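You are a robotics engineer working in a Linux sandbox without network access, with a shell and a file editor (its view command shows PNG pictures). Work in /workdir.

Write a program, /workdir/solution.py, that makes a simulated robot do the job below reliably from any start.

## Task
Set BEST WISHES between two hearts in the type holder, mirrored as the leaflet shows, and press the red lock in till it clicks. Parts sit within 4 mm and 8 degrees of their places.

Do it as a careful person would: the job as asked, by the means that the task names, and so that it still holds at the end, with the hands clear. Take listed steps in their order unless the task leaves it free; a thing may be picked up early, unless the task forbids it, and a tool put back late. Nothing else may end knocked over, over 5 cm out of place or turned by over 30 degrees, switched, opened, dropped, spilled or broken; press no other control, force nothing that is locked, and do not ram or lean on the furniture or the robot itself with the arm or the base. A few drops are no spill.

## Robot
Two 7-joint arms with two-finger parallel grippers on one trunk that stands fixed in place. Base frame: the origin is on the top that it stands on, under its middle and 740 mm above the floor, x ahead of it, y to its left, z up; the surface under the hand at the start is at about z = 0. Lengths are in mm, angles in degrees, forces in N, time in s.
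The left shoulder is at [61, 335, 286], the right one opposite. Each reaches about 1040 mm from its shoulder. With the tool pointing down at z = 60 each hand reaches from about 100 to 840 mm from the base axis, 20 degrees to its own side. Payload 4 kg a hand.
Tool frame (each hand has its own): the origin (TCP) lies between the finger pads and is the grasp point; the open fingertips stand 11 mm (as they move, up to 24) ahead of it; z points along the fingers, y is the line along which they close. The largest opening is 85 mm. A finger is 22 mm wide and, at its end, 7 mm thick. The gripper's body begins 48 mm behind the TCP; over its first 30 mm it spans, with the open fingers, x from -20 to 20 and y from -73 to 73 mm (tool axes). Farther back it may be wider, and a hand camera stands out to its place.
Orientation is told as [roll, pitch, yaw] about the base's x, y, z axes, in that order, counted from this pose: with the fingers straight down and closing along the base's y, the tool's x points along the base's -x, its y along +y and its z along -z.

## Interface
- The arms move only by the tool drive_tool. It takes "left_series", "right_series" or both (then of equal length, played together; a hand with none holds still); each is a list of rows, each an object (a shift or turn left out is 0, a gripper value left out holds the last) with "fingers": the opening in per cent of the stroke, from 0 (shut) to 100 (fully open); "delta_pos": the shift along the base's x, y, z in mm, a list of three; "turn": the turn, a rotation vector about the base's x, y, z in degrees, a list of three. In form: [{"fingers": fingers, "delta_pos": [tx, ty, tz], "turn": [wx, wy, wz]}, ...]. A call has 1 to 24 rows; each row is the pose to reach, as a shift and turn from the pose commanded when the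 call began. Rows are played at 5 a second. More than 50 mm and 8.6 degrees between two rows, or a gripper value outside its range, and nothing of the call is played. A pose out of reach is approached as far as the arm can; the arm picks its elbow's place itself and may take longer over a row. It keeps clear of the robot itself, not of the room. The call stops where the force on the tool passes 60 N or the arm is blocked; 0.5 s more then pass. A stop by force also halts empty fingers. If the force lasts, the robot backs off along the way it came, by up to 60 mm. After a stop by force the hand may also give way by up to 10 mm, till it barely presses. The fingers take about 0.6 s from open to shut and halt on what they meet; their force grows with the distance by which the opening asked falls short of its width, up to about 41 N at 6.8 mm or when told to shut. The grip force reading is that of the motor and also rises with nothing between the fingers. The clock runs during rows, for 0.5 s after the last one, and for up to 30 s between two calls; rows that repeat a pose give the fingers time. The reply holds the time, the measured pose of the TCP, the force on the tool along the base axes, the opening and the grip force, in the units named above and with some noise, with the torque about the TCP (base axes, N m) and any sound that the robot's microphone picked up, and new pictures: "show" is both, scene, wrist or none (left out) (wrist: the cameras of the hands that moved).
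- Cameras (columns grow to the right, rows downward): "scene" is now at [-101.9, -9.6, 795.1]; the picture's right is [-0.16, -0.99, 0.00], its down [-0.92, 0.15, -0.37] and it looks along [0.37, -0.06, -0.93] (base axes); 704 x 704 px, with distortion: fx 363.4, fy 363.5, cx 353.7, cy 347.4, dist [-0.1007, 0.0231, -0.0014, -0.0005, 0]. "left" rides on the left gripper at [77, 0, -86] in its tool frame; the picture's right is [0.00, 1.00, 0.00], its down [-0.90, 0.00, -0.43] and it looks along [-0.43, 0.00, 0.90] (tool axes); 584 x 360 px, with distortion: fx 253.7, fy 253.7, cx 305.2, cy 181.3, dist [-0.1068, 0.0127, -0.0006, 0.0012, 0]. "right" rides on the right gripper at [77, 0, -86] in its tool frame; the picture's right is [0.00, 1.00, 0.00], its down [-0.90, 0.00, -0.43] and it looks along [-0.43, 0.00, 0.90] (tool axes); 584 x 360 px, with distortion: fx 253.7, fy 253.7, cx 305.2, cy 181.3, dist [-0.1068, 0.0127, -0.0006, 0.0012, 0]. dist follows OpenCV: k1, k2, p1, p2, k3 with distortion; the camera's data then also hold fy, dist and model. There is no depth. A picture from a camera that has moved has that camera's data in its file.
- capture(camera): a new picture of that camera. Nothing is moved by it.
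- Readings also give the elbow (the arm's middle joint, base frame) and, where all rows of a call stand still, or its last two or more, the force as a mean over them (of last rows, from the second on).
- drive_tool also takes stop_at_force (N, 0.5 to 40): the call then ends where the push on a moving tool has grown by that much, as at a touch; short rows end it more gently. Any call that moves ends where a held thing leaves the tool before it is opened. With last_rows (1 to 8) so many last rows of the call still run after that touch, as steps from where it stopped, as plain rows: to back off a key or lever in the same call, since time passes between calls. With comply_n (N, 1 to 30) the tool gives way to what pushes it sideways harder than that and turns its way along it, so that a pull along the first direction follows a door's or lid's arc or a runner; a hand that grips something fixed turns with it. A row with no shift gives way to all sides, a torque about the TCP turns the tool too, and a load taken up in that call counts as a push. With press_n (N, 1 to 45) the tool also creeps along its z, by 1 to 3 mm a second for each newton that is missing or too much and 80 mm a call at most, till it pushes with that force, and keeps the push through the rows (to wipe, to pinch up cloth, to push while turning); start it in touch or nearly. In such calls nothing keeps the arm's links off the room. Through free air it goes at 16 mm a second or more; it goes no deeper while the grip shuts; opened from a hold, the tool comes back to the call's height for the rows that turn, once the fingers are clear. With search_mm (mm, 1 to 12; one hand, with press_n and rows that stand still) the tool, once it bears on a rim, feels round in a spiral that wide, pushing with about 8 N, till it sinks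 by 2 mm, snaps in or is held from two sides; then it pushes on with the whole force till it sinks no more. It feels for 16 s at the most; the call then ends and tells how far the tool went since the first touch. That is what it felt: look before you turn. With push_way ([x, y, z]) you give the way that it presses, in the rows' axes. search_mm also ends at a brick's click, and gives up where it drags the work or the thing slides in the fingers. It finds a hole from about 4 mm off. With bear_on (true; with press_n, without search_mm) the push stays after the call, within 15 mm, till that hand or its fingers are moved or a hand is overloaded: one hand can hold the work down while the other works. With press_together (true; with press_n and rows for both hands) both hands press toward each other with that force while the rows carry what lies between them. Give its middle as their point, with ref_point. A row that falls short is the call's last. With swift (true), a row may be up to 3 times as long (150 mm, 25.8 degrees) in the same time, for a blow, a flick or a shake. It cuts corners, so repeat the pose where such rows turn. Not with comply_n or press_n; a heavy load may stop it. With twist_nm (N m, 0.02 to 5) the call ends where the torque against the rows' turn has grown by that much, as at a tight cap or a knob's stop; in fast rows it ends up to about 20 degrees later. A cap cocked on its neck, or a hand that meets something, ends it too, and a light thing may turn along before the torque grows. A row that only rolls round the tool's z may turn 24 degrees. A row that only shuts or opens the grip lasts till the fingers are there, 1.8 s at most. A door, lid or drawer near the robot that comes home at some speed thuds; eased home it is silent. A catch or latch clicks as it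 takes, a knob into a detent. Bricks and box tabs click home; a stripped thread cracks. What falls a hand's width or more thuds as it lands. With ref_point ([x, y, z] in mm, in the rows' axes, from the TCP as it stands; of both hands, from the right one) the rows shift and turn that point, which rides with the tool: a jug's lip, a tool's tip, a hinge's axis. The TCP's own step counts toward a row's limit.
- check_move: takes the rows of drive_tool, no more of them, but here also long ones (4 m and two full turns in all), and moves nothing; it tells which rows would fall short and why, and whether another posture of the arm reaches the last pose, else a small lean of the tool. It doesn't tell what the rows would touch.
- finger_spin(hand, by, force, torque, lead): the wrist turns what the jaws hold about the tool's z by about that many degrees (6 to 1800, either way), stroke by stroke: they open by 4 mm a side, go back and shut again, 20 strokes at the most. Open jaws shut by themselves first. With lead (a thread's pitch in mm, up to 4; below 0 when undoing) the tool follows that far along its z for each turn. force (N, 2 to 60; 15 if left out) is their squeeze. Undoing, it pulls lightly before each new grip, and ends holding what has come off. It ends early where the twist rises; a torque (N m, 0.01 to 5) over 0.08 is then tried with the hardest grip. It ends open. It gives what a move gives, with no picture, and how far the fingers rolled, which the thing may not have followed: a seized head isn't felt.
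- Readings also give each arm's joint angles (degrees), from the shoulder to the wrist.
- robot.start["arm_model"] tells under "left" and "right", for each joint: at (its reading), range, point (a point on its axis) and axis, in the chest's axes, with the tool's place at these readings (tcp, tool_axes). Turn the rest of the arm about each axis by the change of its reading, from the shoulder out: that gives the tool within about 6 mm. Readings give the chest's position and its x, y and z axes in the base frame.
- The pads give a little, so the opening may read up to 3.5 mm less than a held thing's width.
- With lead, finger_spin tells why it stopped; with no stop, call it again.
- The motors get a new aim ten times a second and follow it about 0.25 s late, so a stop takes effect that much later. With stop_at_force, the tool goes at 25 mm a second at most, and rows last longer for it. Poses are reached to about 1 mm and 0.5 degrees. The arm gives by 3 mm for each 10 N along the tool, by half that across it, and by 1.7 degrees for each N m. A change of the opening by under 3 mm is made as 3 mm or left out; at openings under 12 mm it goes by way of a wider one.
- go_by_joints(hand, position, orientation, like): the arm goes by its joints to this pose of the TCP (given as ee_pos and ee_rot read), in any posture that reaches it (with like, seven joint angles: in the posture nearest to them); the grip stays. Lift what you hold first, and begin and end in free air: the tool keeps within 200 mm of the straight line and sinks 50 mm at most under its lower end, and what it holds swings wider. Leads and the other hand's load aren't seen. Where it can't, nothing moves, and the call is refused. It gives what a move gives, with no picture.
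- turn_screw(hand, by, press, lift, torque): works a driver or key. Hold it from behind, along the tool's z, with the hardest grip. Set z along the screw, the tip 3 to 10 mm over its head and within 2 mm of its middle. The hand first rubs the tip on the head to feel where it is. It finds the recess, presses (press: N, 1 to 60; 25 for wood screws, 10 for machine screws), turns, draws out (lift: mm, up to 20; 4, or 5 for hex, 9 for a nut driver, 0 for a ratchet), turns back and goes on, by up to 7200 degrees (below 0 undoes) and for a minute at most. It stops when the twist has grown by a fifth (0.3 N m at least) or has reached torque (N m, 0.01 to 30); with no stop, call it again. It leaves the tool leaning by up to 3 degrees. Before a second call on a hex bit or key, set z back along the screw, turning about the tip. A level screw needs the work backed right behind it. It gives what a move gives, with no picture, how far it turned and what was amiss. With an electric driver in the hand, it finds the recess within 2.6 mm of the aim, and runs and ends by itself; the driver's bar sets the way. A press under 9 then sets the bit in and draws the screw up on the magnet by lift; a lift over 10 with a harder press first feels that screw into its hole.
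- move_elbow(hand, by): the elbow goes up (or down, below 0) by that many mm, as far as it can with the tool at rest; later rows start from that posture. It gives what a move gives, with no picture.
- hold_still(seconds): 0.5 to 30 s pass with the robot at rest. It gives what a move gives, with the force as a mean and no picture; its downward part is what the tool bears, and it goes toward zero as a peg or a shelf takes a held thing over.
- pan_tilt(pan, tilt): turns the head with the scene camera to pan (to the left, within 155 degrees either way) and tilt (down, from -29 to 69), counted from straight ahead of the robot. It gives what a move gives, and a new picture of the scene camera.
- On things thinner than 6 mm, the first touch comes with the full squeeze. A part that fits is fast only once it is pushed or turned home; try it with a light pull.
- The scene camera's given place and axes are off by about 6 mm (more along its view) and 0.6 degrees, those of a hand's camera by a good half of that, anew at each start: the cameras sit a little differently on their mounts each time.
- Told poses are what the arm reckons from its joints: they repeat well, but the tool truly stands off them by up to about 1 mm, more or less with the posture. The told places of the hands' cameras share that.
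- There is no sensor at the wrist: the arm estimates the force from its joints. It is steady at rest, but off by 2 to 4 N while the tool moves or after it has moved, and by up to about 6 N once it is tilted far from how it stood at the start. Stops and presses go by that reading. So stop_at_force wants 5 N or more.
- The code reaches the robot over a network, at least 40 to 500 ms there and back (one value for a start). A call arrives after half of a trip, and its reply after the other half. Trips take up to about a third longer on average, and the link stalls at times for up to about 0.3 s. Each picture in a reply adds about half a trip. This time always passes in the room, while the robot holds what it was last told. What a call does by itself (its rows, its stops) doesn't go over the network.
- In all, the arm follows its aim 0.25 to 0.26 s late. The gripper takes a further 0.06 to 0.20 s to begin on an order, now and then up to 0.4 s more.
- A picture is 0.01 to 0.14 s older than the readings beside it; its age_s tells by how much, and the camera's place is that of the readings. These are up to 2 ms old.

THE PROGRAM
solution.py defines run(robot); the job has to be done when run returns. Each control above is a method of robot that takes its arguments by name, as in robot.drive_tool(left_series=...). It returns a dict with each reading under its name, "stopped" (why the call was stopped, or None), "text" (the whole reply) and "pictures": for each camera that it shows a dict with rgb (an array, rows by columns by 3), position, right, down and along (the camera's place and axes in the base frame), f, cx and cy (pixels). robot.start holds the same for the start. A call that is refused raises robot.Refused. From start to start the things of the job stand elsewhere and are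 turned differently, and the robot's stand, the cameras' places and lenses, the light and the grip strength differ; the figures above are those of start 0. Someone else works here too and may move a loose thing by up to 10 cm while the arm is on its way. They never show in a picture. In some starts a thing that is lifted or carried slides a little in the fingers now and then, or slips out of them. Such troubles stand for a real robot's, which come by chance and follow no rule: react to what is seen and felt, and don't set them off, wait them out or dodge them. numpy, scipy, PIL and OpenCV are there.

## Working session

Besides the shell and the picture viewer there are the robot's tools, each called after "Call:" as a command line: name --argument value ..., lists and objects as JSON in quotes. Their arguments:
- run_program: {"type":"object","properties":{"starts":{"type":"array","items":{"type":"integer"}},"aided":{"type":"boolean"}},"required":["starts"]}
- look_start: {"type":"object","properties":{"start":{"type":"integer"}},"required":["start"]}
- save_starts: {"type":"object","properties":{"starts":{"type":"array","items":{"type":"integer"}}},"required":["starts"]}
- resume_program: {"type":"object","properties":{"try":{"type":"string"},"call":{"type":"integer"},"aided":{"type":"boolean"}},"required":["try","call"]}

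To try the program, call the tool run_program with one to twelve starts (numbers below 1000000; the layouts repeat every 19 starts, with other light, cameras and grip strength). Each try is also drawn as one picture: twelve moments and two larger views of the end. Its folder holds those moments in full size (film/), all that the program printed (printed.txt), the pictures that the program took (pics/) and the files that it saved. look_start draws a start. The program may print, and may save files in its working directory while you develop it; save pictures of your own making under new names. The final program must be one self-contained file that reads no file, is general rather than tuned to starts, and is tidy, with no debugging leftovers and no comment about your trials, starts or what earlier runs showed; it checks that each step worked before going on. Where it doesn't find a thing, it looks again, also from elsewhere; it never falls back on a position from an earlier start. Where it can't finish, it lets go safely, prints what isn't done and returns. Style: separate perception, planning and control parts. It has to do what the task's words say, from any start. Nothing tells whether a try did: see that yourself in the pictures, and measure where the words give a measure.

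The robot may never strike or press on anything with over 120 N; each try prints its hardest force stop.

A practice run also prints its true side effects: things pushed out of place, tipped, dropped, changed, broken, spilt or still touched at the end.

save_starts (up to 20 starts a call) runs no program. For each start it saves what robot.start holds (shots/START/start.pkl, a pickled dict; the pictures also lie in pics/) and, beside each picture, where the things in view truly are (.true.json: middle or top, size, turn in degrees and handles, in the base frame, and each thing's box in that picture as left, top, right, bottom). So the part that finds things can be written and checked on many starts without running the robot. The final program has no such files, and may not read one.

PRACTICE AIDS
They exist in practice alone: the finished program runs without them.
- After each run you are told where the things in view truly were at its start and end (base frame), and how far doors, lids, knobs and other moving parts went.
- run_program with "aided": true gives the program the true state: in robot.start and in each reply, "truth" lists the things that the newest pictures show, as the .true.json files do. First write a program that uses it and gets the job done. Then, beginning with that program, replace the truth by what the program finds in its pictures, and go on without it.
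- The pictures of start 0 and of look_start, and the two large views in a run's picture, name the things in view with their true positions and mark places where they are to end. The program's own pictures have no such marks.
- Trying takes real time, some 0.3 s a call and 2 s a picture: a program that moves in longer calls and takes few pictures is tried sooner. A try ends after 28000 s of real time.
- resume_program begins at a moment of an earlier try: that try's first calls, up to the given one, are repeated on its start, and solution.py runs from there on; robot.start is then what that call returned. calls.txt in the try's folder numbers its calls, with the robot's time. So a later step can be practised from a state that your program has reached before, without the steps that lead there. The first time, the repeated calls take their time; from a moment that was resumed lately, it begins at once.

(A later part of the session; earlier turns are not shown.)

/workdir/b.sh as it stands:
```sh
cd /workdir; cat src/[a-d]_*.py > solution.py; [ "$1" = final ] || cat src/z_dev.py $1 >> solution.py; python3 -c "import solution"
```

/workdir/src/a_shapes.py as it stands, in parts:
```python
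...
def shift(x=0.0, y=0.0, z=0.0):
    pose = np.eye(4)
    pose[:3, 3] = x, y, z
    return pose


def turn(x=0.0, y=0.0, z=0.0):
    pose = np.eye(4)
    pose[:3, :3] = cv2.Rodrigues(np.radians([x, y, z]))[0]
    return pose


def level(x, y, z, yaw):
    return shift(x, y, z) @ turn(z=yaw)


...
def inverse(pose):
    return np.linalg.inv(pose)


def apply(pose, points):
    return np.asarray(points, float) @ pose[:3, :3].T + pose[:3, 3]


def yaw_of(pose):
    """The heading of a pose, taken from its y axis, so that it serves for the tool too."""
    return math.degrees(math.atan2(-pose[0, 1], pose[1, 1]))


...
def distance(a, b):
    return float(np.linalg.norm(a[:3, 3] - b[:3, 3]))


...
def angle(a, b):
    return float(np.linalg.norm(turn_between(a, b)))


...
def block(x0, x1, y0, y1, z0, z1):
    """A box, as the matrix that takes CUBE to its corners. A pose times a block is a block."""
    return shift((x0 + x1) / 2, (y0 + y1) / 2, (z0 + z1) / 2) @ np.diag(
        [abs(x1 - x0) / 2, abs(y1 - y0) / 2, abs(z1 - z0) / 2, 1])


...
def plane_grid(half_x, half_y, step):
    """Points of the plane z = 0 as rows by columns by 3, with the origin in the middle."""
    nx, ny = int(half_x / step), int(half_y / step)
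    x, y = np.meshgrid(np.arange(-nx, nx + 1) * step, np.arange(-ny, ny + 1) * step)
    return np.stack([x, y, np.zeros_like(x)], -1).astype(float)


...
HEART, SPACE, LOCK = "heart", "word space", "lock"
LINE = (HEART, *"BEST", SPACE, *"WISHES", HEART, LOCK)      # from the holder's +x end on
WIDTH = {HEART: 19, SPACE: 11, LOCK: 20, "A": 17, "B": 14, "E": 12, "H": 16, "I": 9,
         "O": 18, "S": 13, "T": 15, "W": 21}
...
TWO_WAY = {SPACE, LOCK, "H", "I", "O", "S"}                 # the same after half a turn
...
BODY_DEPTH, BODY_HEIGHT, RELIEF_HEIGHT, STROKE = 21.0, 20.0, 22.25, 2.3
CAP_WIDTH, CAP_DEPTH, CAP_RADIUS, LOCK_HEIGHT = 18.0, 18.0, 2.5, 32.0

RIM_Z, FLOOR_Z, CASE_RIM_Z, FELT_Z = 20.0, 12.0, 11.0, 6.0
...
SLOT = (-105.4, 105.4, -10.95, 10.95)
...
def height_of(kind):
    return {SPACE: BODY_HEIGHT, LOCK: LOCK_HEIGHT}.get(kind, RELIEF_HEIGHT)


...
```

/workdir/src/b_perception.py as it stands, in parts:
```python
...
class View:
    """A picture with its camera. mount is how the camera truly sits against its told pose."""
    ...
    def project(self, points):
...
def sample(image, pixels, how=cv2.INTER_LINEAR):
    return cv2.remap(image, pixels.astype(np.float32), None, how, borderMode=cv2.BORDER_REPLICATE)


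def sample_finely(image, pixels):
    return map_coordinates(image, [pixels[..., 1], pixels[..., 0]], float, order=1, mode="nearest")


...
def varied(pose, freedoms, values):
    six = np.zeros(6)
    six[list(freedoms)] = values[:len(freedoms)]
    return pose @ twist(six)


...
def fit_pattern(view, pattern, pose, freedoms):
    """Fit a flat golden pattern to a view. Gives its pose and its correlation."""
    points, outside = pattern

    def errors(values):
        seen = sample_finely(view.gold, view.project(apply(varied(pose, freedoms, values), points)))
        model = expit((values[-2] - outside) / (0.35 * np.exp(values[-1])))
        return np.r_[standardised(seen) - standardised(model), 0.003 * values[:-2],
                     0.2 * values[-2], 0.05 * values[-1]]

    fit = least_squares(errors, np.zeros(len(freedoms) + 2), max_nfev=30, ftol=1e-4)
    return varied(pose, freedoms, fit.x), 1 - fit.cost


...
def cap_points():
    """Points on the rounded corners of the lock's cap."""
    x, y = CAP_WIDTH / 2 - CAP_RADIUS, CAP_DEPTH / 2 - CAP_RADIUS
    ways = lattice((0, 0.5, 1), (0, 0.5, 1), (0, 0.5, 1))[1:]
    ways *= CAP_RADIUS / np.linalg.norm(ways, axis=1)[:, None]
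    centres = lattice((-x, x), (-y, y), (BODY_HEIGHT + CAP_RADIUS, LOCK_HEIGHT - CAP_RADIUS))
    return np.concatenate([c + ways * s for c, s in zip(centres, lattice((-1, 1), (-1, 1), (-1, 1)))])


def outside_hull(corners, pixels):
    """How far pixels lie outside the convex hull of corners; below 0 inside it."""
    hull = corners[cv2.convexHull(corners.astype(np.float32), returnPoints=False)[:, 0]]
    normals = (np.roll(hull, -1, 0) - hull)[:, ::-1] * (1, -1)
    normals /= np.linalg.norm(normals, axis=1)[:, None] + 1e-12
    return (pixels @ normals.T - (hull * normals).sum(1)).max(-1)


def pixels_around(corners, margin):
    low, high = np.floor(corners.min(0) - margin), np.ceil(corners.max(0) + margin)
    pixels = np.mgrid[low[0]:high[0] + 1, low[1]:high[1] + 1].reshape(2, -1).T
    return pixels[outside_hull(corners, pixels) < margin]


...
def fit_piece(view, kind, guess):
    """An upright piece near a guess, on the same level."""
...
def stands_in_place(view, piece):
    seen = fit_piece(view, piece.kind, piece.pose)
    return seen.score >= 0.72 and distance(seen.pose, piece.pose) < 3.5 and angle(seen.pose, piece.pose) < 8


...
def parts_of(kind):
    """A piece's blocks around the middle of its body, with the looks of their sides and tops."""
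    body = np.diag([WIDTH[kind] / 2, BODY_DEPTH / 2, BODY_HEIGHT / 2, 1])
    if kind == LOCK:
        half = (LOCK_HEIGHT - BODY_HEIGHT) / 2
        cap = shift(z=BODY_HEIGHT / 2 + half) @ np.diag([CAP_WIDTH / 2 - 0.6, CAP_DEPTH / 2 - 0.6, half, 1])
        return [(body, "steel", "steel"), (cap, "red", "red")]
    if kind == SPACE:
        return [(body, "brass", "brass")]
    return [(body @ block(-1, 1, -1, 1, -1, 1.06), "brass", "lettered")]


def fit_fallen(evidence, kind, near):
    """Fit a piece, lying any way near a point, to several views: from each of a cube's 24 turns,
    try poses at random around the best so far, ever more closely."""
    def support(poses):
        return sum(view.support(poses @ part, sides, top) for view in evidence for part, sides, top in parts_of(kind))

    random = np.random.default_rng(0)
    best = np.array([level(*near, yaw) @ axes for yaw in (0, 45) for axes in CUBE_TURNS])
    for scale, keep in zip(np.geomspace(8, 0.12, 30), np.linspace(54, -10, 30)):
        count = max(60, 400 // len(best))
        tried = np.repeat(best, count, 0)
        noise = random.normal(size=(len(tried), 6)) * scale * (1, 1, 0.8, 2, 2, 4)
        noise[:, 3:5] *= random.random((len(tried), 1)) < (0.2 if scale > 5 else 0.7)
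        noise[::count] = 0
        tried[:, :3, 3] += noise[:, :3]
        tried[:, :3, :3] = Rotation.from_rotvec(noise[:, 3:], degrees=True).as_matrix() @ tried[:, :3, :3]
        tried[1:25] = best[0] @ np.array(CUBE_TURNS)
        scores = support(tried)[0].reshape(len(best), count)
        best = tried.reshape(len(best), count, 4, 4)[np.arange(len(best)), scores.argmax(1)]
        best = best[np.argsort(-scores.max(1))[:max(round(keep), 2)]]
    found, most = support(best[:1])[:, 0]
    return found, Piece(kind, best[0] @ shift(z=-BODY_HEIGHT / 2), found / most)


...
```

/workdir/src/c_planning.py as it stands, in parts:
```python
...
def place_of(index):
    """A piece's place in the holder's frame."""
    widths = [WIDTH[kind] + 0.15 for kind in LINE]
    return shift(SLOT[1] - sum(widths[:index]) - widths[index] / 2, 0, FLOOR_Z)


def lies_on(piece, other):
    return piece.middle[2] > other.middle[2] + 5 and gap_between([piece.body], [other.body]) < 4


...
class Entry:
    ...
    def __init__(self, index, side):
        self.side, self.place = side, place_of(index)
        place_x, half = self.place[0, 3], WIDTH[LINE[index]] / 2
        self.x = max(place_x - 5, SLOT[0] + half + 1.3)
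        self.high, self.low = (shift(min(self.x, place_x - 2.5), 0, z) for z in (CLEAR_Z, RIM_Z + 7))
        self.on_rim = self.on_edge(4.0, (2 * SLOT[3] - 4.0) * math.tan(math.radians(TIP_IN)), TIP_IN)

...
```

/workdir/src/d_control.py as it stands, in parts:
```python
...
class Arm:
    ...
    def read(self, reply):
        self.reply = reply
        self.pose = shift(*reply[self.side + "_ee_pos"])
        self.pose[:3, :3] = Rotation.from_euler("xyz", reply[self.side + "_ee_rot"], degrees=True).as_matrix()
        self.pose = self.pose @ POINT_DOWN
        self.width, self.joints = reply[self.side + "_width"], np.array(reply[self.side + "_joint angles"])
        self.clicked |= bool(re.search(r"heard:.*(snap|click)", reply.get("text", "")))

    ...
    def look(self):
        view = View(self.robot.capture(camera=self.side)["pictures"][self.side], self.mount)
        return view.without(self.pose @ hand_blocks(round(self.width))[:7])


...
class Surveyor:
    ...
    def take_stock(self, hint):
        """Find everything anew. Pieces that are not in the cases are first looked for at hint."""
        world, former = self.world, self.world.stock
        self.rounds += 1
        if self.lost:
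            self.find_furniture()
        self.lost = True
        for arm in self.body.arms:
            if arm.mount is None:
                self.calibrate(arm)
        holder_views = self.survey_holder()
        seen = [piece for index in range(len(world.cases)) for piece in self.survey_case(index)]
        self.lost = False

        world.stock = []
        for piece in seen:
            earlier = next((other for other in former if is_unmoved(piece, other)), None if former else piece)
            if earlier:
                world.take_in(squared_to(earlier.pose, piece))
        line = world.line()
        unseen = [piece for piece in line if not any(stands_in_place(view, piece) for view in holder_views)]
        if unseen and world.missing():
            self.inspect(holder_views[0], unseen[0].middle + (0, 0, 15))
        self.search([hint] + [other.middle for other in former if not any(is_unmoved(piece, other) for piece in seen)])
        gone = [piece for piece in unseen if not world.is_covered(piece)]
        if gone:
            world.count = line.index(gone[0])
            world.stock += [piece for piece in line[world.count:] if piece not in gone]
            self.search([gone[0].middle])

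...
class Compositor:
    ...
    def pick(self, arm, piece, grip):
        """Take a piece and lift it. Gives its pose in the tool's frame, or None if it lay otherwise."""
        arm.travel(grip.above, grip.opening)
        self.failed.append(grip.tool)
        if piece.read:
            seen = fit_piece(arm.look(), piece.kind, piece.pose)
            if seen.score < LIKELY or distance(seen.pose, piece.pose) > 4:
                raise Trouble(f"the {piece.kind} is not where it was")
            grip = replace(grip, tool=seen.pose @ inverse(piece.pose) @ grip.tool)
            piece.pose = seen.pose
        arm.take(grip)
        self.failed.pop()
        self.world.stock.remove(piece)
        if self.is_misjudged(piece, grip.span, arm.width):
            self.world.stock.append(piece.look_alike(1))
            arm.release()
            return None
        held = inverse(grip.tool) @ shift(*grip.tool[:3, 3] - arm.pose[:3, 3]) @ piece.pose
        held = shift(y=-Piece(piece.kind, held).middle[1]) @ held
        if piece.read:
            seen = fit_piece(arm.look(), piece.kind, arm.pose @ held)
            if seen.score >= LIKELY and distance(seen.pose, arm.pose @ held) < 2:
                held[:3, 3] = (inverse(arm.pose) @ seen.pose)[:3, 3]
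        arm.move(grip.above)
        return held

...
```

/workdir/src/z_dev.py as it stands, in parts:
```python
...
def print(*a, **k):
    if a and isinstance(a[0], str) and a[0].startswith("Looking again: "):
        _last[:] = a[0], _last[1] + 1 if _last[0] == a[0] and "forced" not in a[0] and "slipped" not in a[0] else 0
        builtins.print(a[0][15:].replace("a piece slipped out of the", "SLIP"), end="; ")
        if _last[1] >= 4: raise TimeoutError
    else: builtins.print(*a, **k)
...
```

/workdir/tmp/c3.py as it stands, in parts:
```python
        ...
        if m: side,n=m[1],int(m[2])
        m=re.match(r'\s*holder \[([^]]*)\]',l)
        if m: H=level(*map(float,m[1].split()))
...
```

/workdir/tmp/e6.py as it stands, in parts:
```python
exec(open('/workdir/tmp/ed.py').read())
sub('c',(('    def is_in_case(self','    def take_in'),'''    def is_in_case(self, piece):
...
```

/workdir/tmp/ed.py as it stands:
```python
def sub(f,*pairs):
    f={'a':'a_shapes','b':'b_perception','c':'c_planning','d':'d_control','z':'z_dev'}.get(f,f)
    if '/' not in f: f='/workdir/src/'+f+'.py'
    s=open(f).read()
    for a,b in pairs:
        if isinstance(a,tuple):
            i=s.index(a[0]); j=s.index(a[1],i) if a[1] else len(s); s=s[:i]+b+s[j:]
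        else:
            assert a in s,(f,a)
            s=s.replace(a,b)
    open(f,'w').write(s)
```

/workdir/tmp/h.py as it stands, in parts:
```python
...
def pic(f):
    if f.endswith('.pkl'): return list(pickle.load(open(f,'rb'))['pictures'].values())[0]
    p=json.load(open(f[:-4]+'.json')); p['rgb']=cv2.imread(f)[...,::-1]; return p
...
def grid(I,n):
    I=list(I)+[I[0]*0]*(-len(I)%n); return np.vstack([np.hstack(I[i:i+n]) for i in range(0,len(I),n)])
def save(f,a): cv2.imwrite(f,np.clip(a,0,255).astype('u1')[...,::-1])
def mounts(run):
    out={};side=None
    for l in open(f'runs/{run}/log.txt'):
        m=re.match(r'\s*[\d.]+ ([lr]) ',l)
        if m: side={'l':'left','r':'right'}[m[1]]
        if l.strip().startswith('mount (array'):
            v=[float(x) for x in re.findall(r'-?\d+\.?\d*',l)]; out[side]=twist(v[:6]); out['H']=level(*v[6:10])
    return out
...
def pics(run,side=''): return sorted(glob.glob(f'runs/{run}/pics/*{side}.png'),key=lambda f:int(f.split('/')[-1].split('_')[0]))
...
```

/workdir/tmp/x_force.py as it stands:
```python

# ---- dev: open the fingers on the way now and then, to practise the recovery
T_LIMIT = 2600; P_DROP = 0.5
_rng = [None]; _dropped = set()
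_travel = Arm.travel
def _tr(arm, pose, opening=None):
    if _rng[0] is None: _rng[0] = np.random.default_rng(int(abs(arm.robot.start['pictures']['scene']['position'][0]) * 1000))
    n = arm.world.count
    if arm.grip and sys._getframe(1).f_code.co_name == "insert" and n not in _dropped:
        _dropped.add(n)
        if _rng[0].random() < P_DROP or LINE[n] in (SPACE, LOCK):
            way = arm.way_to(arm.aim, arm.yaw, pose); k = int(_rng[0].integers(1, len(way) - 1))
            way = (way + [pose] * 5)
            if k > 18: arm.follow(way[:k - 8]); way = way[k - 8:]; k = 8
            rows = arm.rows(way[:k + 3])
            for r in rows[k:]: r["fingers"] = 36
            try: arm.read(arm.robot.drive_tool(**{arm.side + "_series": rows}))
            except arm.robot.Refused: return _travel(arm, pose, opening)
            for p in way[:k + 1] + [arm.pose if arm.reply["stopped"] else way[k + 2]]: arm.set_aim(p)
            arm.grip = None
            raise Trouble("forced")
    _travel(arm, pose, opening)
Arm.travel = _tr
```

View /workdir/tmp/a.png

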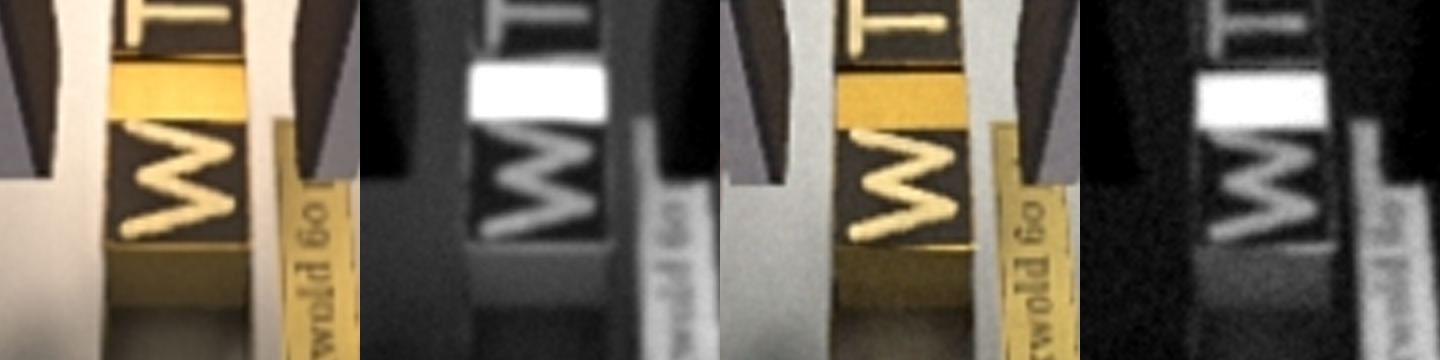

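```bash
cd /workdir && mkdir -p old/src3 && cp src/* old/src3/ && cat > tmp/c6.py <<'E'
from h import *
import h
# all logged close fits -> refit with current code
out=[]
for lf in sorted(glob.glob('runs/017*/log.txt')+glob.glob('runs/010*/log.txt')):
    r=lf.split('/')[1]; M=mounts(r); fs=[f for f in pics(r) if not f.split('/')[-1].startswith('000')]; H=None; n=None; hv=[]
    for l in open(lf):
        m=re.match(r'\s*look (left|right) (\S+) (\d+)',l)
        if m:
            side,who,n=m[1],m[2],int(m[3])
            if 'survey_holder' in who: hv=(hv+[(side,n)])[-2:]
        m=re.match(r'\s*holder \[([^]]*)\]',l)
        if m: H=level(*map(float,m[1].split()))
        m=re.match(r'\s*piece (pick|stands_in_place) (.*?) ([\d.]+) d.*inH \[([^]]*)\]',l)
        if m and n:
            v=list(map(float,m[4].split()))
            cat=m[1][:4] if who.startswith(('pick','insert')) else 'over'
            if float(m[3])<0.6 or (cat=='over' and m[2] not in(LOCK,SPACE,'W','T')): continue
            for s,k in hv if cat=='over' else [(side,n)]:
                g=H@level(*v); p=fit_piece(View(pic(fs[k-1]),M[s]),m[2],g)
                out.append((cat,m[2],float(m[3]),p.score,distance(p.pose,g),(inverse(H)@p.pose)[0,3],r,k))
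for cat in('pick','stan','over'):
    for kind in WIDTH:
        R=np.array([o[2:5] for o in out if o[:2]==(cat,kind)])
        if len(R): print(cat,kind,len(R),'min',R.min(0)[:2],'mean',R.mean(0),'maxd',R.max(0)[2].round(2))
print([(o[0],round(o[3],2),round(o[5],1),o[6][-2:],o[7]) for o in out if o[1]==LOCK and o[0]!='pick'].__repr__().replace('np.float64',''))
E
cat > tmp/e7.py <<'E'
exec(open('/workdir/tmp/ed.py').read())
sub('a',("CAP_WIDTH, CAP_DEPTH, CAP_RADIUS, LOCK_HEIGHT = 18.0, 18.0, 2.5, 32.0","CAP_WIDTH, CAP_DEPTH, CAP_RADIUS, CAP_FOOT, LOCK_HEIGHT = 17.8, 18.6, 3.0, 16.0, 31.5"))
sub('b',("(BODY_HEIGHT + CAP_RADIUS, LOCK_HEIGHT - CAP_RADIUS)","(CAP_FOOT + CAP_RADIUS, LOCK_HEIGHT - CAP_RADIUS)"),
(("    points, outside = pattern\n","        model = expit"),'''    points, outside = pattern
    glare = np.quantile(sample_finely(view.gold, view.project(apply(pose, points))), 0.88)

    def errors(values):
        pixels = view.project(apply(varied(pose, freedoms, values), points))
        seen = np.minimum(sample_finely(view.gold, pixels), glare)
'''),
("def pixels_around(corners, margin):\n",'def pixels_around(corners, margin):\n    """The pixels within a margin of the outline of corners."""\n'),
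("    return pixels[outside_hull(corners, pixels) < margin]","    return pixels[np.abs(outside_hull(corners, pixels)) < margin]"),
(("    body = np.diag([WIDTH[kind] / 2","def fit_fallen"),'''    def part(width, depth, foot, top):
        return shift(z=-BODY_HEIGHT / 2) @ block(-width / 2, width / 2, -depth / 2, depth / 2, foot, top)

    if kind == LOCK:
        return [(part(WIDTH[kind], BODY_DEPTH, 0, CAP_FOOT + 1), "steel", "steel"),
                (part(CAP_WIDTH - 1, CAP_DEPTH - 1, CAP_FOOT + 1, LOCK_HEIGHT), "red", "red")]
    if kind == SPACE:
        return [(part(WIDTH[kind], BODY_DEPTH, 0, BODY_HEIGHT), "brass", "brass")]
    return [(part(WIDTH[kind], BODY_DEPTH, 0, BODY_HEIGHT + 0.6), "brass", "lettered")]


'''))
sub('c',(('''    """A piece's place in the holder's frame."""''',"def lies_on"),'''    """A piece's place in the holder's frame: the type runs on from one end, the lock is at the other."""
    kind = LINE[index]
    edge = SLOT[0] + 1 + WIDTH[LOCK] if kind == LOCK else SLOT[1] - sum(WIDTH[other] for other in LINE[:index])
    return shift(edge - WIDTH[kind] / 2, 0, FLOOR_Z)


'''),
("SLOT[0] + half + 1.3)","SLOT[0] + half + 2.5)"))
sub('d',("""        if piece.read:
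            seen = fit_piece(arm.look(), piece.kind, arm.pose @ held)""","""        if piece.read and piece.kind != LOCK:       # the pads mirror the lock's red
            seen = fit_piece(arm.look(), piece.kind, arm.pose @ held)"""))
E
python3 tmp/e7.py && python3 tmp/c6.py
```

```text
Traceback (most recent call last):
  File "/workdir/tmp/c6.py", line 20, in <module>
    g=H@level(*v); p=fit_piece(View(pic(fs[k-1]),M[s]),m[2],g)
      ~^~~~~~~~~~
ValueError: matmul: Input operand 0 does not have enough dimensions (has 0, gufunc core with signature (n?,k),(k,m?)->(n?,m?) requires 1)
```

```bash
cd /workdir && sed -i 's/        if m and n:/        if m and n and H is not None:/' tmp/c6.py && python3 tmp/c6.py
```

```text
pick heart 18 min [0.94 0.95] mean [0.98 0.98 0.05] maxd 0.15
pick word space 17 min [0.91 0.12] mean [0.95 0.9  2.76] maxd 45.39
pick lock 24 min [0.6  0.63] mean [0.89 0.89 1.44] maxd 2.26
pick B 14 min [0.87 0.88] mean [0.93 0.94 0.05] maxd 0.11
pick E 30 min [0.86 0.35] mean [0.93 0.92 0.28] maxd 6.41
pick H 16 min [0.89 0.42] mean [0.95 0.92 1.96] maxd 29.76
pick I 14 min [0.83 0.39] mean [0.95 0.92 1.38] maxd 18.22
pick S 42 min [0.78 0.18] mean [0.94 0.92 0.21] maxd 6.1
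pick T 18 min [0.91 0.91] mean [0.96 0.96 0.07] maxd 0.16
pick W 18 min [0.84 0.03] mean [0.94 0.9  0.67] maxd 10.47
stan heart 8 min [0.96 0.96] mean [0.98 0.98 0.01] maxd 0.02
stan word space 4 min [0.85 0.85] mean [0.92 0.92 0.02] maxd 0.03
stan lock 5 min [0.65 0.72] mean [0.77 0.81 1.64] maxd 1.86
stan B 4 min [0.94 0.94] mean [0.95 0.95 0.01] maxd 0.02
stan E 8 min [0.92 0.92] mean [0.94 0.94 0.02] maxd 0.04
stan H 4 min [0.92 0.92] mean [0.95 0.95 0.02] maxd 0.03
stan I 4 min [0.91 0.91] mean [0.94 0.94 0.02] maxd 0.02
stan S 12 min [0.91 0.91] mean [0.94 0.94 0.02] maxd 0.02
stan T 4 min [0.9  0.88] mean [0.94 0.93 0.01] maxd 0.01
stan W 4 min [0.67 0.78] mean [0.81 0.85 0.17] maxd 0.39
over word space 52 min [0.78 0.8 ] mean [0.86 0.88 0.22] maxd 0.79
over lock 16 min [0.78 0.81] mean [0.86 0.84 1.47] maxd 2.73
over W 4 min [0.95 0.9 ] mean [0.96 0.93 0.22] maxd 0.5
[('stan', (0.95), (-92.2), 't1', 103), ('over', (0.87), (-93.4), 't1', 104), ('over', (0.81), (-93.2), 't1', 105), ('stan', (0.74), (-92.7), '12', 108), ('over', (0.86), (-90.9), '12', 109), ('over', (0.84), (-90.7), '12', 110), ('over', (0.86), (-90.9), '12', 109), ('over', (0.84), (-90.7), '12', 110), ('stan', (0.74), (-91.7), '12', 151), ('over', (0.85), (-91.2), '12', 152), ('over', (0.86), (-90.6), '12', 153), ('over', (0.85), (-91.2), '12', 152), ('over', (0.86), (-90.6), '12', 153), ('stan', (0.72), (-94.6), '12', 196), ('stan', (0.89), (-95.3), 't4', 167), ('over', (0.84), (-95.6), 't9', 140), ('over', (0.84), (-95.0), 't9', 141), ('over', (0.82), (-94.8), 't9', 144), ('over', (0.84), (-95.1), 't9', 145), ('over', (0.82), (-94.5), 't9', 146), ('over', (0.83), (-94.4), 't9', 147)]
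```

```bash
cd /workdir && grep -n "glare\|CAP_FOOT" src/*.py | head -8 && cat >> tmp/c6.py <<'E'
print([(o[1],o[6],o[7]) for o in out if o[4]>3])
E
python3 tmp/c6.py | tail -1; cat > tmp/c7.py <<'E'
from h import *
# negatives: empty next place, wrong kinds, half-turned
neg=[]
for r in('017_start1','017_start12'):
    M=mounts(r); fs=[f for f in pics(r) if not f.split('/')[-1].startswith('000')]; H=None
    for l in open(f'runs/{r}/log.txt'):
        m=re.match(r'\s*look (left|right) (\S+) (\d+)',l)
        if m: side,who,n=m[1],m[2],int(m[3])
        m=re.match(r'\s*holder \[([^]]*)\]',l)
        if m: H=level(*map(float,m[1].split()))
        m=re.match(r'\s*piece stands_in_place (.*?) ([\d.]+) d.*inH \[([^]]*)\]',l)
        if m and who.startswith('insert'):
            x=float(m[3].split()[0]); i=int(np.argmin([abs(place_of(k)[0,3]-x) for k in range(14)]))
            v=View(pic(fs[n-1]),M[side])
            T=[('empty',LINE[i+1],H@place_of(i+1))] if i<13 else []
            T+=[('wrong',k,H@place_of(i)) for k in WIDTH if k!=LINE[i]]
            if LINE[i] not in TWO_WAY: T+=[('turned',LINE[i],H@place_of(i)@turn(z=180))]
            for c,k,g in T:
                p=fit_piece(v,k,g)
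                if distance(p.pose,g)<3.5 and angle(p.pose,g)<8: neg.append((round(float(p.score),2),c,k,LINE[i]))
for c in('empty','wrong','turned'): print(sorted([n for n in neg if n[1]==c])[::-1][:6])
E
python3 tmp/c7.py
```

```text
src/a_shapes.py:137:CAP_WIDTH, CAP_DEPTH, CAP_RADIUS, CAP_FOOT, LOCK_HEIGHT = 17.8, 18.6, 3.0, 16.0, 31.5
src/b_perception.py:254:    glare = np.quantile(sample_finely(view.gold, view.project(apply(pose, points))), 0.88)
src/b_perception.py:258:        seen = np.minimum(sample_finely(view.gold, pixels), glare)
src/b_perception.py:273:    centres = lattice((-x, x), (-y, y), (CAP_FOOT + CAP_RADIUS, LOCK_HEIGHT - CAP_RADIUS))
src/b_perception.py:441:        return [(part(WIDTH[kind], BODY_DEPTH, 0, CAP_FOOT + 1), "steel", "steel"),
src/b_perception.py:442:                (part(CAP_WIDTH - 1, CAP_DEPTH - 1, CAP_FOOT + 1, LOCK_HEIGHT), "red", "red")]
[('word space', '010_start0', 46), ('W', '010_start0', 51), ('I', '010_start0', 56), ('S', '010_start0', 61), ('H', '010_start0', 66), ('E', '010_start0', 71)]
[(0.82, 'empty', 'word space', 'T'), (0.6, 'empty', 'word space', 'T'), (0.6, 'empty', 'I', 'W'), (0.53, 'empty', 'S', 'I'), (0.5, 'empty', 'S', 'E'), (0.5, 'empty', 'E', 'B')]
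[(0.82, 'wrong', 'I', 'T'), (0.78, 'wrong', 'I', 'T'), (0.76, 'wrong', 'E', 'B'), (0.73, 'wrong', 'B', 'S'), (0.72, 'wrong', 'T', 'I'), (0.72, 'wrong', 'I', 'E')]
[(0.82, 'turned', 'B', 'B'), (0.82, 'turned', 'B', 'B'), (0.6, 'turned', 'W', 'W'), (0.4, 'turned', 'E', 'E'), (0.39, 'turned', 'T', 'T'), (0.37, 'turned', 'E', 'E')]
```

```bash
cd /workdir && sed -i 's/seen.score >= 0.72 and/seen.score >= 0.7 and/' src/b_perception.py && sh b.sh tmp/x_force.py
```

```text
(no output)
```

Call:
run_program --starts '[2,4,6,11,14,17]' --aided true

```text
start 2: the program ran to its end; ended at 2658 s after 1245 calls; force stops 0; side effects: none; picture: runs/018_start2/film.png
truly, at the start (base frame, mm): type holder middle [277.0, 31.0, 11.0], turned -123.0 degrees; heart type middle [319.0, -199.0, 18.0], turned -87.0 degrees; letter b type middle [368.0, 354.0, 18.0], turned -87.0 degrees; letter e type middle [320.0, -303.0, 18.0], turned -90.0 degrees; letter s type middle [374.0, 302.0, 18.0], turned -78.0 degrees; letter t type middle [320.0, -251.0, 18.0], turned -92.0 degrees; word space middle [361.0, 406.0, 16.0], turned -80.0 degrees; letter w type middle [439.0, 258.0, 18.0], turned -87.0 degrees; letter i type middle [260.0, -356.0, 18.0], turned -90.0 degrees; letter s type middle [421.0, 413.0, 18.0], turned -78.0 degrees; letter h type middle [260.0, -252.0, 18.0], turned -92.0 degrees; letter e type middle [433.0, 309.0, 18.0], turned -80.0 degrees; letter s type middle [259.0, -200.0, 18.0], turned -94.0 degrees; heart type middle [380.0, 251.0, 18.0], turned -83.0 degrees; spring lock middle [320.0, -355.0, 22.0], turned -90.0 degrees; leaflet middle [591.0, -53.0, 133.0], turned -96.0 degrees
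truly, at the end (base frame, mm): type holder middle [278.0, 31.0, 11.0], turned -123.0 degrees; heart type middle [284.0, 112.0, 24.0], turned -123.0 degrees; letter b type middle [203.0, -16.0, 24.0], turned -123.0 degrees; letter e type middle [269.0, 88.0, 24.0], turned -123.0 degrees; letter s type middle [253.0, 64.0, 24.0], turned -123.0 degrees; letter t type middle [224.0, 18.0, 24.0], turned -123.0 degrees; word space middle [231.0, 29.0, 22.0], turned 57.0 degrees; letter w type middle [240.0, 42.0, 24.0], turned -123.0 degrees; letter i type middle [248.0, 55.0, 24.0], turned -123.0 degrees; letter s type middle [217.0, 6.0, 24.0], turned -123.0 degrees; letter h type middle [261.0, 76.0, 24.0], turned -123.0 degrees; letter e type middle [210.0, -5.0, 24.0], turned -123.0 degrees; letter s type middle [276.0, 99.0, 24.0], turned 57.0 degrees; heart type middle [194.0, -29.0, 24.0], turned -123.0 degrees; spring lock middle [318.0, -291.0, 22.0], turned -94.0 degrees; letter a type middle [427.0, 361.0, 18.0], turned -78.0 degrees
[0 t=142] forced; (put 45) [1 t=374] forced; (put 0) (put 63) [2 t=720] forced; (put 0) [4 t=985] SLIP left hand; (put 0) (put 63) [4 t=1265] SLIP right hand; (put 0) [5 t=1492] forced; (put 0) [9 t=1858] forced; (put 63) [10 t=2100] forced; [11 t=2224] forced; (put 0) (put 63) [13 t=2575] forced; Not done: setting lock; pressing the lock home; checking the finished line.
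time limit
t 2657

start 4: the program ran to its end; ended at 2281 s after 1169 calls; force stops 0; side effects: none; picture: runs/018_start4/film.png
truly, at the start (base frame, mm): type holder middle [349.0, -98.0, 11.0], turned -178.0 degrees; heart type middle [263.0, -320.0, 18.0], turned -50.0 degrees; letter b type middle [381.0, 197.0, 18.0], turned -73.0 degrees; letter e type middle [325.0, -404.0, 18.0], turned -53.0 degrees; letter s type middle [400.0, 148.0, 18.0], turned -64.0 degrees; letter t type middle [294.0, -362.0, 18.0], turned -55.0 degrees; word space middle [362.0, 245.0, 16.0], turned -66.0 degrees; letter w type middle [474.0, 121.0, 18.0], turned -73.0 degrees; letter i type middle [308.0, -481.0, 18.0], turned -53.0 degrees; letter s type middle [418.0, 267.0, 18.0], turned -64.0 degrees; letter h type middle [246.0, -398.0, 18.0], turned -55.0 degrees; letter e type middle [456.0, 170.0, 18.0], turned -66.0 degrees; letter s type middle [214.0, -356.0, 18.0], turned -57.0 degrees; heart type middle [418.0, 100.0, 18.0], turned -69.0 degrees; spring lock middle [356.0, -445.0, 22.0], turned -53.0 degrees; leaflet middle [667.0, -192.0, 133.0], turned -90.0 degrees
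truly, at the end (base frame, mm): type holder middle [417.0, -111.0, 11.0], turned -178.0 degrees; heart type middle [488.0, -70.0, 24.0], turned -178.0 degrees; letter b type middle [337.0, -76.0, 24.0], turned -178.0 degrees; letter e type middle [459.0, -72.0, 24.0], turned -178.0 degrees; letter s type middle [362.0, -75.0, 24.0], turned -178.0 degrees; letter t type middle [376.0, -75.0, 24.0], turned -178.0 degrees; word space middle [389.0, -74.0, 22.0], turned -178.0 degrees; letter w type middle [405.0, -74.0, 24.0], turned -178.0 degrees; letter i type middle [420.0, -73.0, 24.0], turned 2.0 degrees; letter s type middle [472.0, -71.0, 24.0], turned 2.0 degrees; letter h type middle [445.0, -72.0, 24.0], turned 2.0 degrees; letter e type middle [350.0, -76.0, 24.0], turned -178.0 degrees; letter s type middle [431.0, -72.0, 24.0], turned -178.0 degrees; heart type middle [320.0, -76.0, 24.0], turned -178.0 degrees; spring lock middle [511.0, -69.0, 28.0], turned 2.0 degrees; letter o type middle [277.0, -440.0, 18.0], turned -55.0 degrees
[1 t=143] forced; (put 15) [5 t=448] forced; (put 63) [5 t=641] SLIP left hand; (misjudged 21 20.0) (put 63) [7 t=929] forced; (put 0) [8 t=1152] forced; [9 t=1271] SLIP left hand; (put 15) [9 t=1467] forced; [11 t=1603] forced; [12 t=1727] forced; [13 t=1839] forced; (put 0) [13 t=2012] SLIP right hand; (put 63) The line is set and the lock has clicked.
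t 2280

start 6: the program ran to its end; ended at 2369 s after 1162 calls; force stops 0; side effects: none; picture: runs/018_start6/film.png
truly, at the start (base frame, mm): type holder middle [213.0, -66.0, 11.0], turned 12.0 degrees; heart type middle [308.0, -251.0, 18.0], turned -89.0 degrees; letter b type middle [325.0, 279.0, 18.0], turned -110.0 degrees; letter e type middle [304.0, -355.0, 18.0], turned -92.0 degrees; letter s type middle [311.0, 229.0, 18.0], turned -101.0 degrees; letter t type middle [306.0, -303.0, 18.0], turned -94.0 degrees; word space middle [339.0, 329.0, 16.0], turned -103.0 degrees; letter w type middle [355.0, 163.0, 18.0], turned -110.0 degrees; letter i type middle [242.0, -405.0, 18.0], turned -92.0 degrees; letter s type middle [397.0, 313.0, 18.0], turned -101.0 degrees; letter h type middle [246.0, -301.0, 18.0], turned -94.0 degrees; letter e type middle [369.0, 213.0, 18.0], turned -103.0 degrees; letter s type middle [248.0, -249.0, 18.0], turned -96.0 degrees; heart type middle [297.0, 179.0, 18.0], turned -106.0 degrees; spring lock middle [302.0, -407.0, 22.0], turned -92.0 degrees; leaflet middle [574.0, -20.0, 133.0], turned -90.0 degrees
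truly, at the end (base frame, mm): type holder middle [213.0, -66.0, 11.0], turned 12.0 degrees; heart type middle [149.0, -118.0, 24.0], turned 12.0 degrees; letter b type middle [298.0, -87.0, 24.0], turned 12.0 degrees; letter e type middle [178.0, -112.0, 24.0], turned 12.0 degrees; letter s type middle [206.0, -107.0, 24.0], turned 12.0 degrees; letter t type middle [259.0, -95.0, 24.0], turned 12.0 degrees; word space middle [247.0, -98.0, 22.0], turned 12.0 degrees; letter w type middle [231.0, -101.0, 24.0], turned 12.0 degrees; letter i type middle [216.0, -104.0, 24.0], turned 12.0 degrees; letter s type middle [273.0, -93.0, 24.0], turned -168.0 degrees; letter h type middle [191.0, -110.0, 24.0], turned 12.0 degrees; letter e type middle [285.0, -90.0, 24.0], turned 12.0 degrees; letter s type middle [165.0, -115.0, 24.0], turned 12.0 degrees; heart type middle [314.0, -84.0, 24.0], turned 12.0 degrees; spring lock middle [128.0, -123.0, 28.0], turned 12.0 degrees; letter o type middle [244.0, -353.0, 18.0], turned -94.0 degrees
[1 t=160] forced; [2 t=296] forced; [3 t=415] forced; (put 63) [4 t=656] forced; [5 t=792] forced; [6 t=927] forced; (put 63) (put 15) [7 t=1278] forced; [8 t=1395] forced; (put 0) [10 t=1671] forced; (put 0) [13 t=1964] forced; (misjudged 21 20.1) [13 t=2071] SLIP left hand; (put 30) The line is set and the lock has clicked.
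t 2369

start 11: the program ran to its end; ended at 2657 s after 1271 calls; force stops 0; side effects: none; picture: runs/018_start11/film.png
truly, at the start (base frame, mm): type holder middle [335.0, -62.0, 11.0], turned 22.0 degrees; heart type middle [363.0, -256.0, 18.0], turned -69.0 degrees; letter b type middle [190.0, 217.0, 18.0], turned -99.0 degrees; letter e type middle [395.0, -355.0, 18.0], turned -72.0 degrees; letter s type middle [186.0, 166.0, 18.0], turned -90.0 degrees; letter t type middle [379.0, -306.0, 18.0], turned -74.0 degrees; word space middle [195.0, 269.0, 16.0], turned -92.0 degrees; letter w type middle [240.0, 108.0, 18.0], turned -99.0 degrees; letter i type middle [353.0, -423.0, 18.0], turned -72.0 degrees; letter s type middle [255.0, 263.0, 18.0], turned -90.0 degrees; letter h type middle [322.0, -324.0, 18.0], turned -74.0 degrees; letter e type middle [245.0, 160.0, 18.0], turned -92.0 degrees; letter s type middle [306.0, -274.0, 18.0], turned -76.0 degrees; heart type middle [181.0, 114.0, 18.0], turned -95.0 degrees; spring lock middle [411.0, -405.0, 22.0], turned -72.0 degrees; leaflet middle [605.0, -133.0, 133.0], turned -95.0 degrees
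truly, at the end (base frame, mm): type holder middle [335.0, -61.0, 11.0], turned 22.0 degrees; heart type middle [438.0, -61.0, 24.0], turned 22.0 degrees; letter b type middle [423.0, -67.0, 24.0], turned 22.0 degrees; letter e type middle [309.0, -113.0, 24.0], turned 22.0 degrees; letter s type middle [399.0, -77.0, 24.0], turned -158.0 degrees; letter t type middle [386.0, -82.0, 24.0], turned 22.0 degrees; word space middle [374.0, -87.0, 22.0], turned 22.0 degrees; letter w type middle [359.0, -93.0, 24.0], turned 22.0 degrees; letter i type middle [345.0, -98.0, 24.0], turned -158.0 degrees; letter s type middle [297.0, -117.0, 24.0], turned 22.0 degrees; letter h type middle [322.0, -107.0, 24.0], turned 22.0 degrees; letter e type middle [411.0, -73.0, 24.0], turned 22.0 degrees; letter s type middle [335.0, -102.0, 24.0], turned 22.0 degrees; heart type middle [282.0, -123.0, 24.0], turned 22.0 degrees; spring lock middle [410.0, -404.0, 22.0], turned -78.0 degrees; letter o type middle [338.0, -374.0, 18.0], turned -74.0 degrees
[0 t=119] forced; (put 0) [1 t=396] forced; (rough) (put 0) (put 63) [2 t=751] SLIP left hand; (put 63) [2 t=966] forced; (put 0) (put 0) [5 t=1362] forced; (put 0) [6 t=1603] forced; (put 0) (put 63) [7 t=1927] forced; (put 63) [12 t=2316] SLIP left hand; (put 63) [13 t=2591] SLIP right hand; Not done: setting lock; pressing the lock home; checking the finished line.
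time limit
t 2657

start 14: the program ran to its end; ended at 2308 s after 1185 calls; force stops 0; side effects: none; picture: runs/018_start14/film.png
truly, at the start (base frame, mm): type holder middle [336.0, -85.0, 11.0], turned 154.0 degrees; heart type middle [243.0, -293.0, 18.0], turned -50.0 degrees; letter b type middle [299.0, 261.0, 18.0], turned -100.0 degrees; letter e type middle [305.0, -376.0, 18.0], turned -53.0 degrees; letter s type middle [293.0, 209.0, 18.0], turned -91.0 degrees; letter t type middle [274.0, -335.0, 18.0], turned -55.0 degrees; word space middle [305.0, 312.0, 16.0], turned -93.0 degrees; letter w type middle [348.0, 151.0, 18.0], turned -100.0 degrees; letter i type middle [288.0, -454.0, 18.0], turned -53.0 degrees; letter s type middle [364.0, 306.0, 18.0], turned -91.0 degrees; letter h type middle [226.0, -370.0, 18.0], turned -55.0 degrees; letter e type middle [353.0, 203.0, 18.0], turned -93.0 degrees; letter s type middle [195.0, -329.0, 18.0], turned -57.0 degrees; heart type middle [288.0, 157.0, 18.0], turned -96.0 degrees; spring lock middle [336.0, -418.0, 22.0], turned -53.0 degrees; letter a type middle [359.0, 254.0, 18.0], turned -91.0 degrees
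truly, at the end (base frame, mm): type holder middle [336.0, -85.0, 11.0], turned 154.0 degrees; heart type middle [418.0, -83.0, 24.0], turned 154.0 degrees; letter b type middle [282.0, -16.0, 24.0], turned 154.0 degrees; letter e type middle [294.0, -22.0, 24.0], turned 154.0 degrees; letter s type middle [367.0, -58.0, 24.0], turned 154.0 degrees; letter t type middle [317.0, -34.0, 24.0], turned 154.0 degrees; word space middle [329.0, -40.0, 22.0], turned -26.0 degrees; letter w type middle [343.0, -47.0, 24.0], turned 154.0 degrees; letter i type middle [357.0, -53.0, 24.0], turned 154.0 degrees; letter s type middle [305.0, -27.0, 24.0], turned 154.0 degrees; letter h type middle [380.0, -64.0, 24.0], turned 154.0 degrees; letter e type middle [392.0, -71.0, 24.0], turned 154.0 degrees; letter s type middle [404.0, -76.0, 24.0], turned 154.0 degrees; heart type middle [267.0, -9.0, 24.0], turned 154.0 degrees; spring lock middle [438.0, -93.0, 28.0], turned 154.0 degrees; letter o type middle [257.0, -412.0, 18.0], turned -55.0 degrees
[1 t=153] forced; [2 t=273] forced; [5 t=474] forced; (put 0) [6 t=701] forced; (drag) (drag) (drag) (put 0) (put 63) [7 t=1268] SLIP right hand; (put 15) [12 t=1623] forced; [13 t=1737] forced; (put 15) [13 t=1923] SLIP right hand; (put 63) (put 63) The line is set and the lock has clicked.
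t 2308

start 17: the program ran to its end; ended at 2231 s after 1069 calls; force stops 0; side effects: none; picture: runs/018_start17/film.png
truly, at the start (base frame, mm): type holder middle [279.0, 83.0, 11.0], turned 9.0 degrees; heart type middle [326.0, -83.0, 18.0], turned -58.0 degrees; letter b type middle [251.0, 362.0, 18.0], turned -97.0 degrees; letter e type middle [376.0, -174.0, 18.0], turned -61.0 degrees; letter s type middle [248.0, 310.0, 18.0], turned -88.0 degrees; letter t type middle [351.0, -129.0, 18.0], turned -63.0 degrees; word space middle [254.0, 413.0, 16.0], turned -90.0 degrees; letter w type middle [305.0, 254.0, 18.0], turned -97.0 degrees; letter i type middle [348.0, -249.0, 18.0], turned -61.0 degrees; letter s type middle [313.0, 410.0, 18.0], turned -88.0 degrees; letter h type middle [298.0, -157.0, 18.0], turned -63.0 degrees; letter e type middle [308.0, 306.0, 18.0], turned -90.0 degrees; letter s type middle [273.0, -112.0, 18.0], turned -65.0 degrees; heart type middle [245.0, 258.0, 18.0], turned -93.0 degrees; spring lock middle [401.0, -220.0, 22.0], turned -61.0 degrees; leaflet middle [586.0, 0.0, 133.0], turned -88.0 degrees
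truly, at the end (base frame, mm): type holder middle [279.0, 83.0, 11.0], turned 9.0 degrees; heart type middle [379.0, 60.0, 24.0], turned 9.0 degrees; letter b type middle [363.0, 58.0, 24.0], turned 9.0 degrees; letter e type middle [350.0, 56.0, 24.0], turned 9.0 degrees; letter s type middle [269.0, 43.0, 24.0], turned 9.0 degrees; letter t type middle [324.0, 52.0, 24.0], turned 9.0 degrees; word space middle [311.0, 50.0, 22.0], turned 9.0 degrees; letter w type middle [295.0, 47.0, 24.0], turned 9.0 degrees; letter i type middle [280.0, 45.0, 24.0], turned -171.0 degrees; letter s type middle [337.0, 54.0, 24.0], turned 9.0 degrees; letter h type middle [255.0, 41.0, 24.0], turned 9.0 degrees; letter e type middle [241.0, 39.0, 24.0], turned 9.0 degrees; letter s type middle [229.0, 37.0, 24.0], turned -171.0 degrees; heart type middle [213.0, 35.0, 24.0], turned 9.0 degrees; spring lock middle [191.0, 31.0, 28.0], turned 9.0 degrees; letter a type middle [310.0, 358.0, 18.0], turned -88.0 degrees
[0 t=142] forced; (put 15) [1 t=388] forced; (put 0) [2 t=606] forced; (put 15) [5 t=914] forced; (put 0) [6 t=1146] forced; (put 0) [7 t=1376] forced; [8 t=1483] forced; (put 0) (put 63) [11 t=1930] forced; [13 t=2067] forced; The line is set and the lock has clicked.
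t 2230
```

```bash
cd /workdir; grep -H "^truth word space" runs/01[78]*/log.txt | sed 's/  */ /g'; cat > tmp/c8.py <<'E'
from h import *
acc={}
for lf in sorted(glob.glob('runs/01[3-8]*/log.txt')):
    r=lf.split('/')[1]; M=mounts(r); fs=[f for f in pics(r) if not f.split('/')[-1].startswith('000')]; H=None; n=None; c=0
    for l in open(lf):
        m=re.match(r'\s*look (left|right) (\S+) (\d+)',l)
        if m: side,who,n=m[1],m[2],int(m[3])
        if l.strip().startswith('found') and n:
            c+=1
            if c>2: break
            v=View(pic(fs[n-1]),M[side])
            for k,p,s in eval(l.strip()[6:]):
                if k in('S','H','I',SPACE):
                    q=fit_piece(v,k,level(*p)).pose
                    if not -170<yaw_of(q)<10: q=q@turn(z=180)
                    acc.setdefault(k,[]).append(sample(v.rgb,v.project(apply(q@shift(z=height_of(k)),plane_grid(11,13,.08))),cv2.INTER_CUBIC)[::-1])
I=[np.mean(a,0) for a in acc.values()]; print({k:len(a) for k,a in acc.items()})
save('tmp/a.png',grid(I+[128+3*(i-i[::-1,::-1]) for i in I],4))
E
python3 tmp/c8.py
```

```text
runs/017_start1/log.txt:truth word space [27.31 -0.2 22. 0. ] 0 [12.0, 32.0]
runs/017_start12/log.txt:truth word space [26.35 -0.1 22. -0. ] 0 [12.0, 32.0]
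runs/017_start4/log.txt:truth word space [ 26.69 0.05 22. 180. ] 0 [12.0, 32.0]
runs/017_start9/log.txt:truth word space [27.33 -0.48 22. -0. ] 0 [12.0, 32.0]
runs/018_start11/log.txt:truth word space [26.42 -0.72 22. -0. ] 0 [12.0, 32.0]
runs/018_start14/log.txt:truth word space [ 26.02 0.62 22. 180. ] 180 [12.0, 32.0]
runs/018_start17/log.txt:truth word space [26.44 0.4 22. 0. ] 0 [12.0, 32.0]
runs/018_start2/log.txt:truth word space [ 27.28 -0.33 22. -180. ] 0 [12.0, 32.0]
runs/018_start4/log.txt:truth word space [26.69 0.05 22. 0. ] 0 [12.0, 32.0]
runs/018_start6/log.txt:truth word space [26.6 -0.37 22. -0. ] 0 [12.0, 32.0]
{'word space': 24, 'S': 72, 'H': 24, 'I': 24}
```

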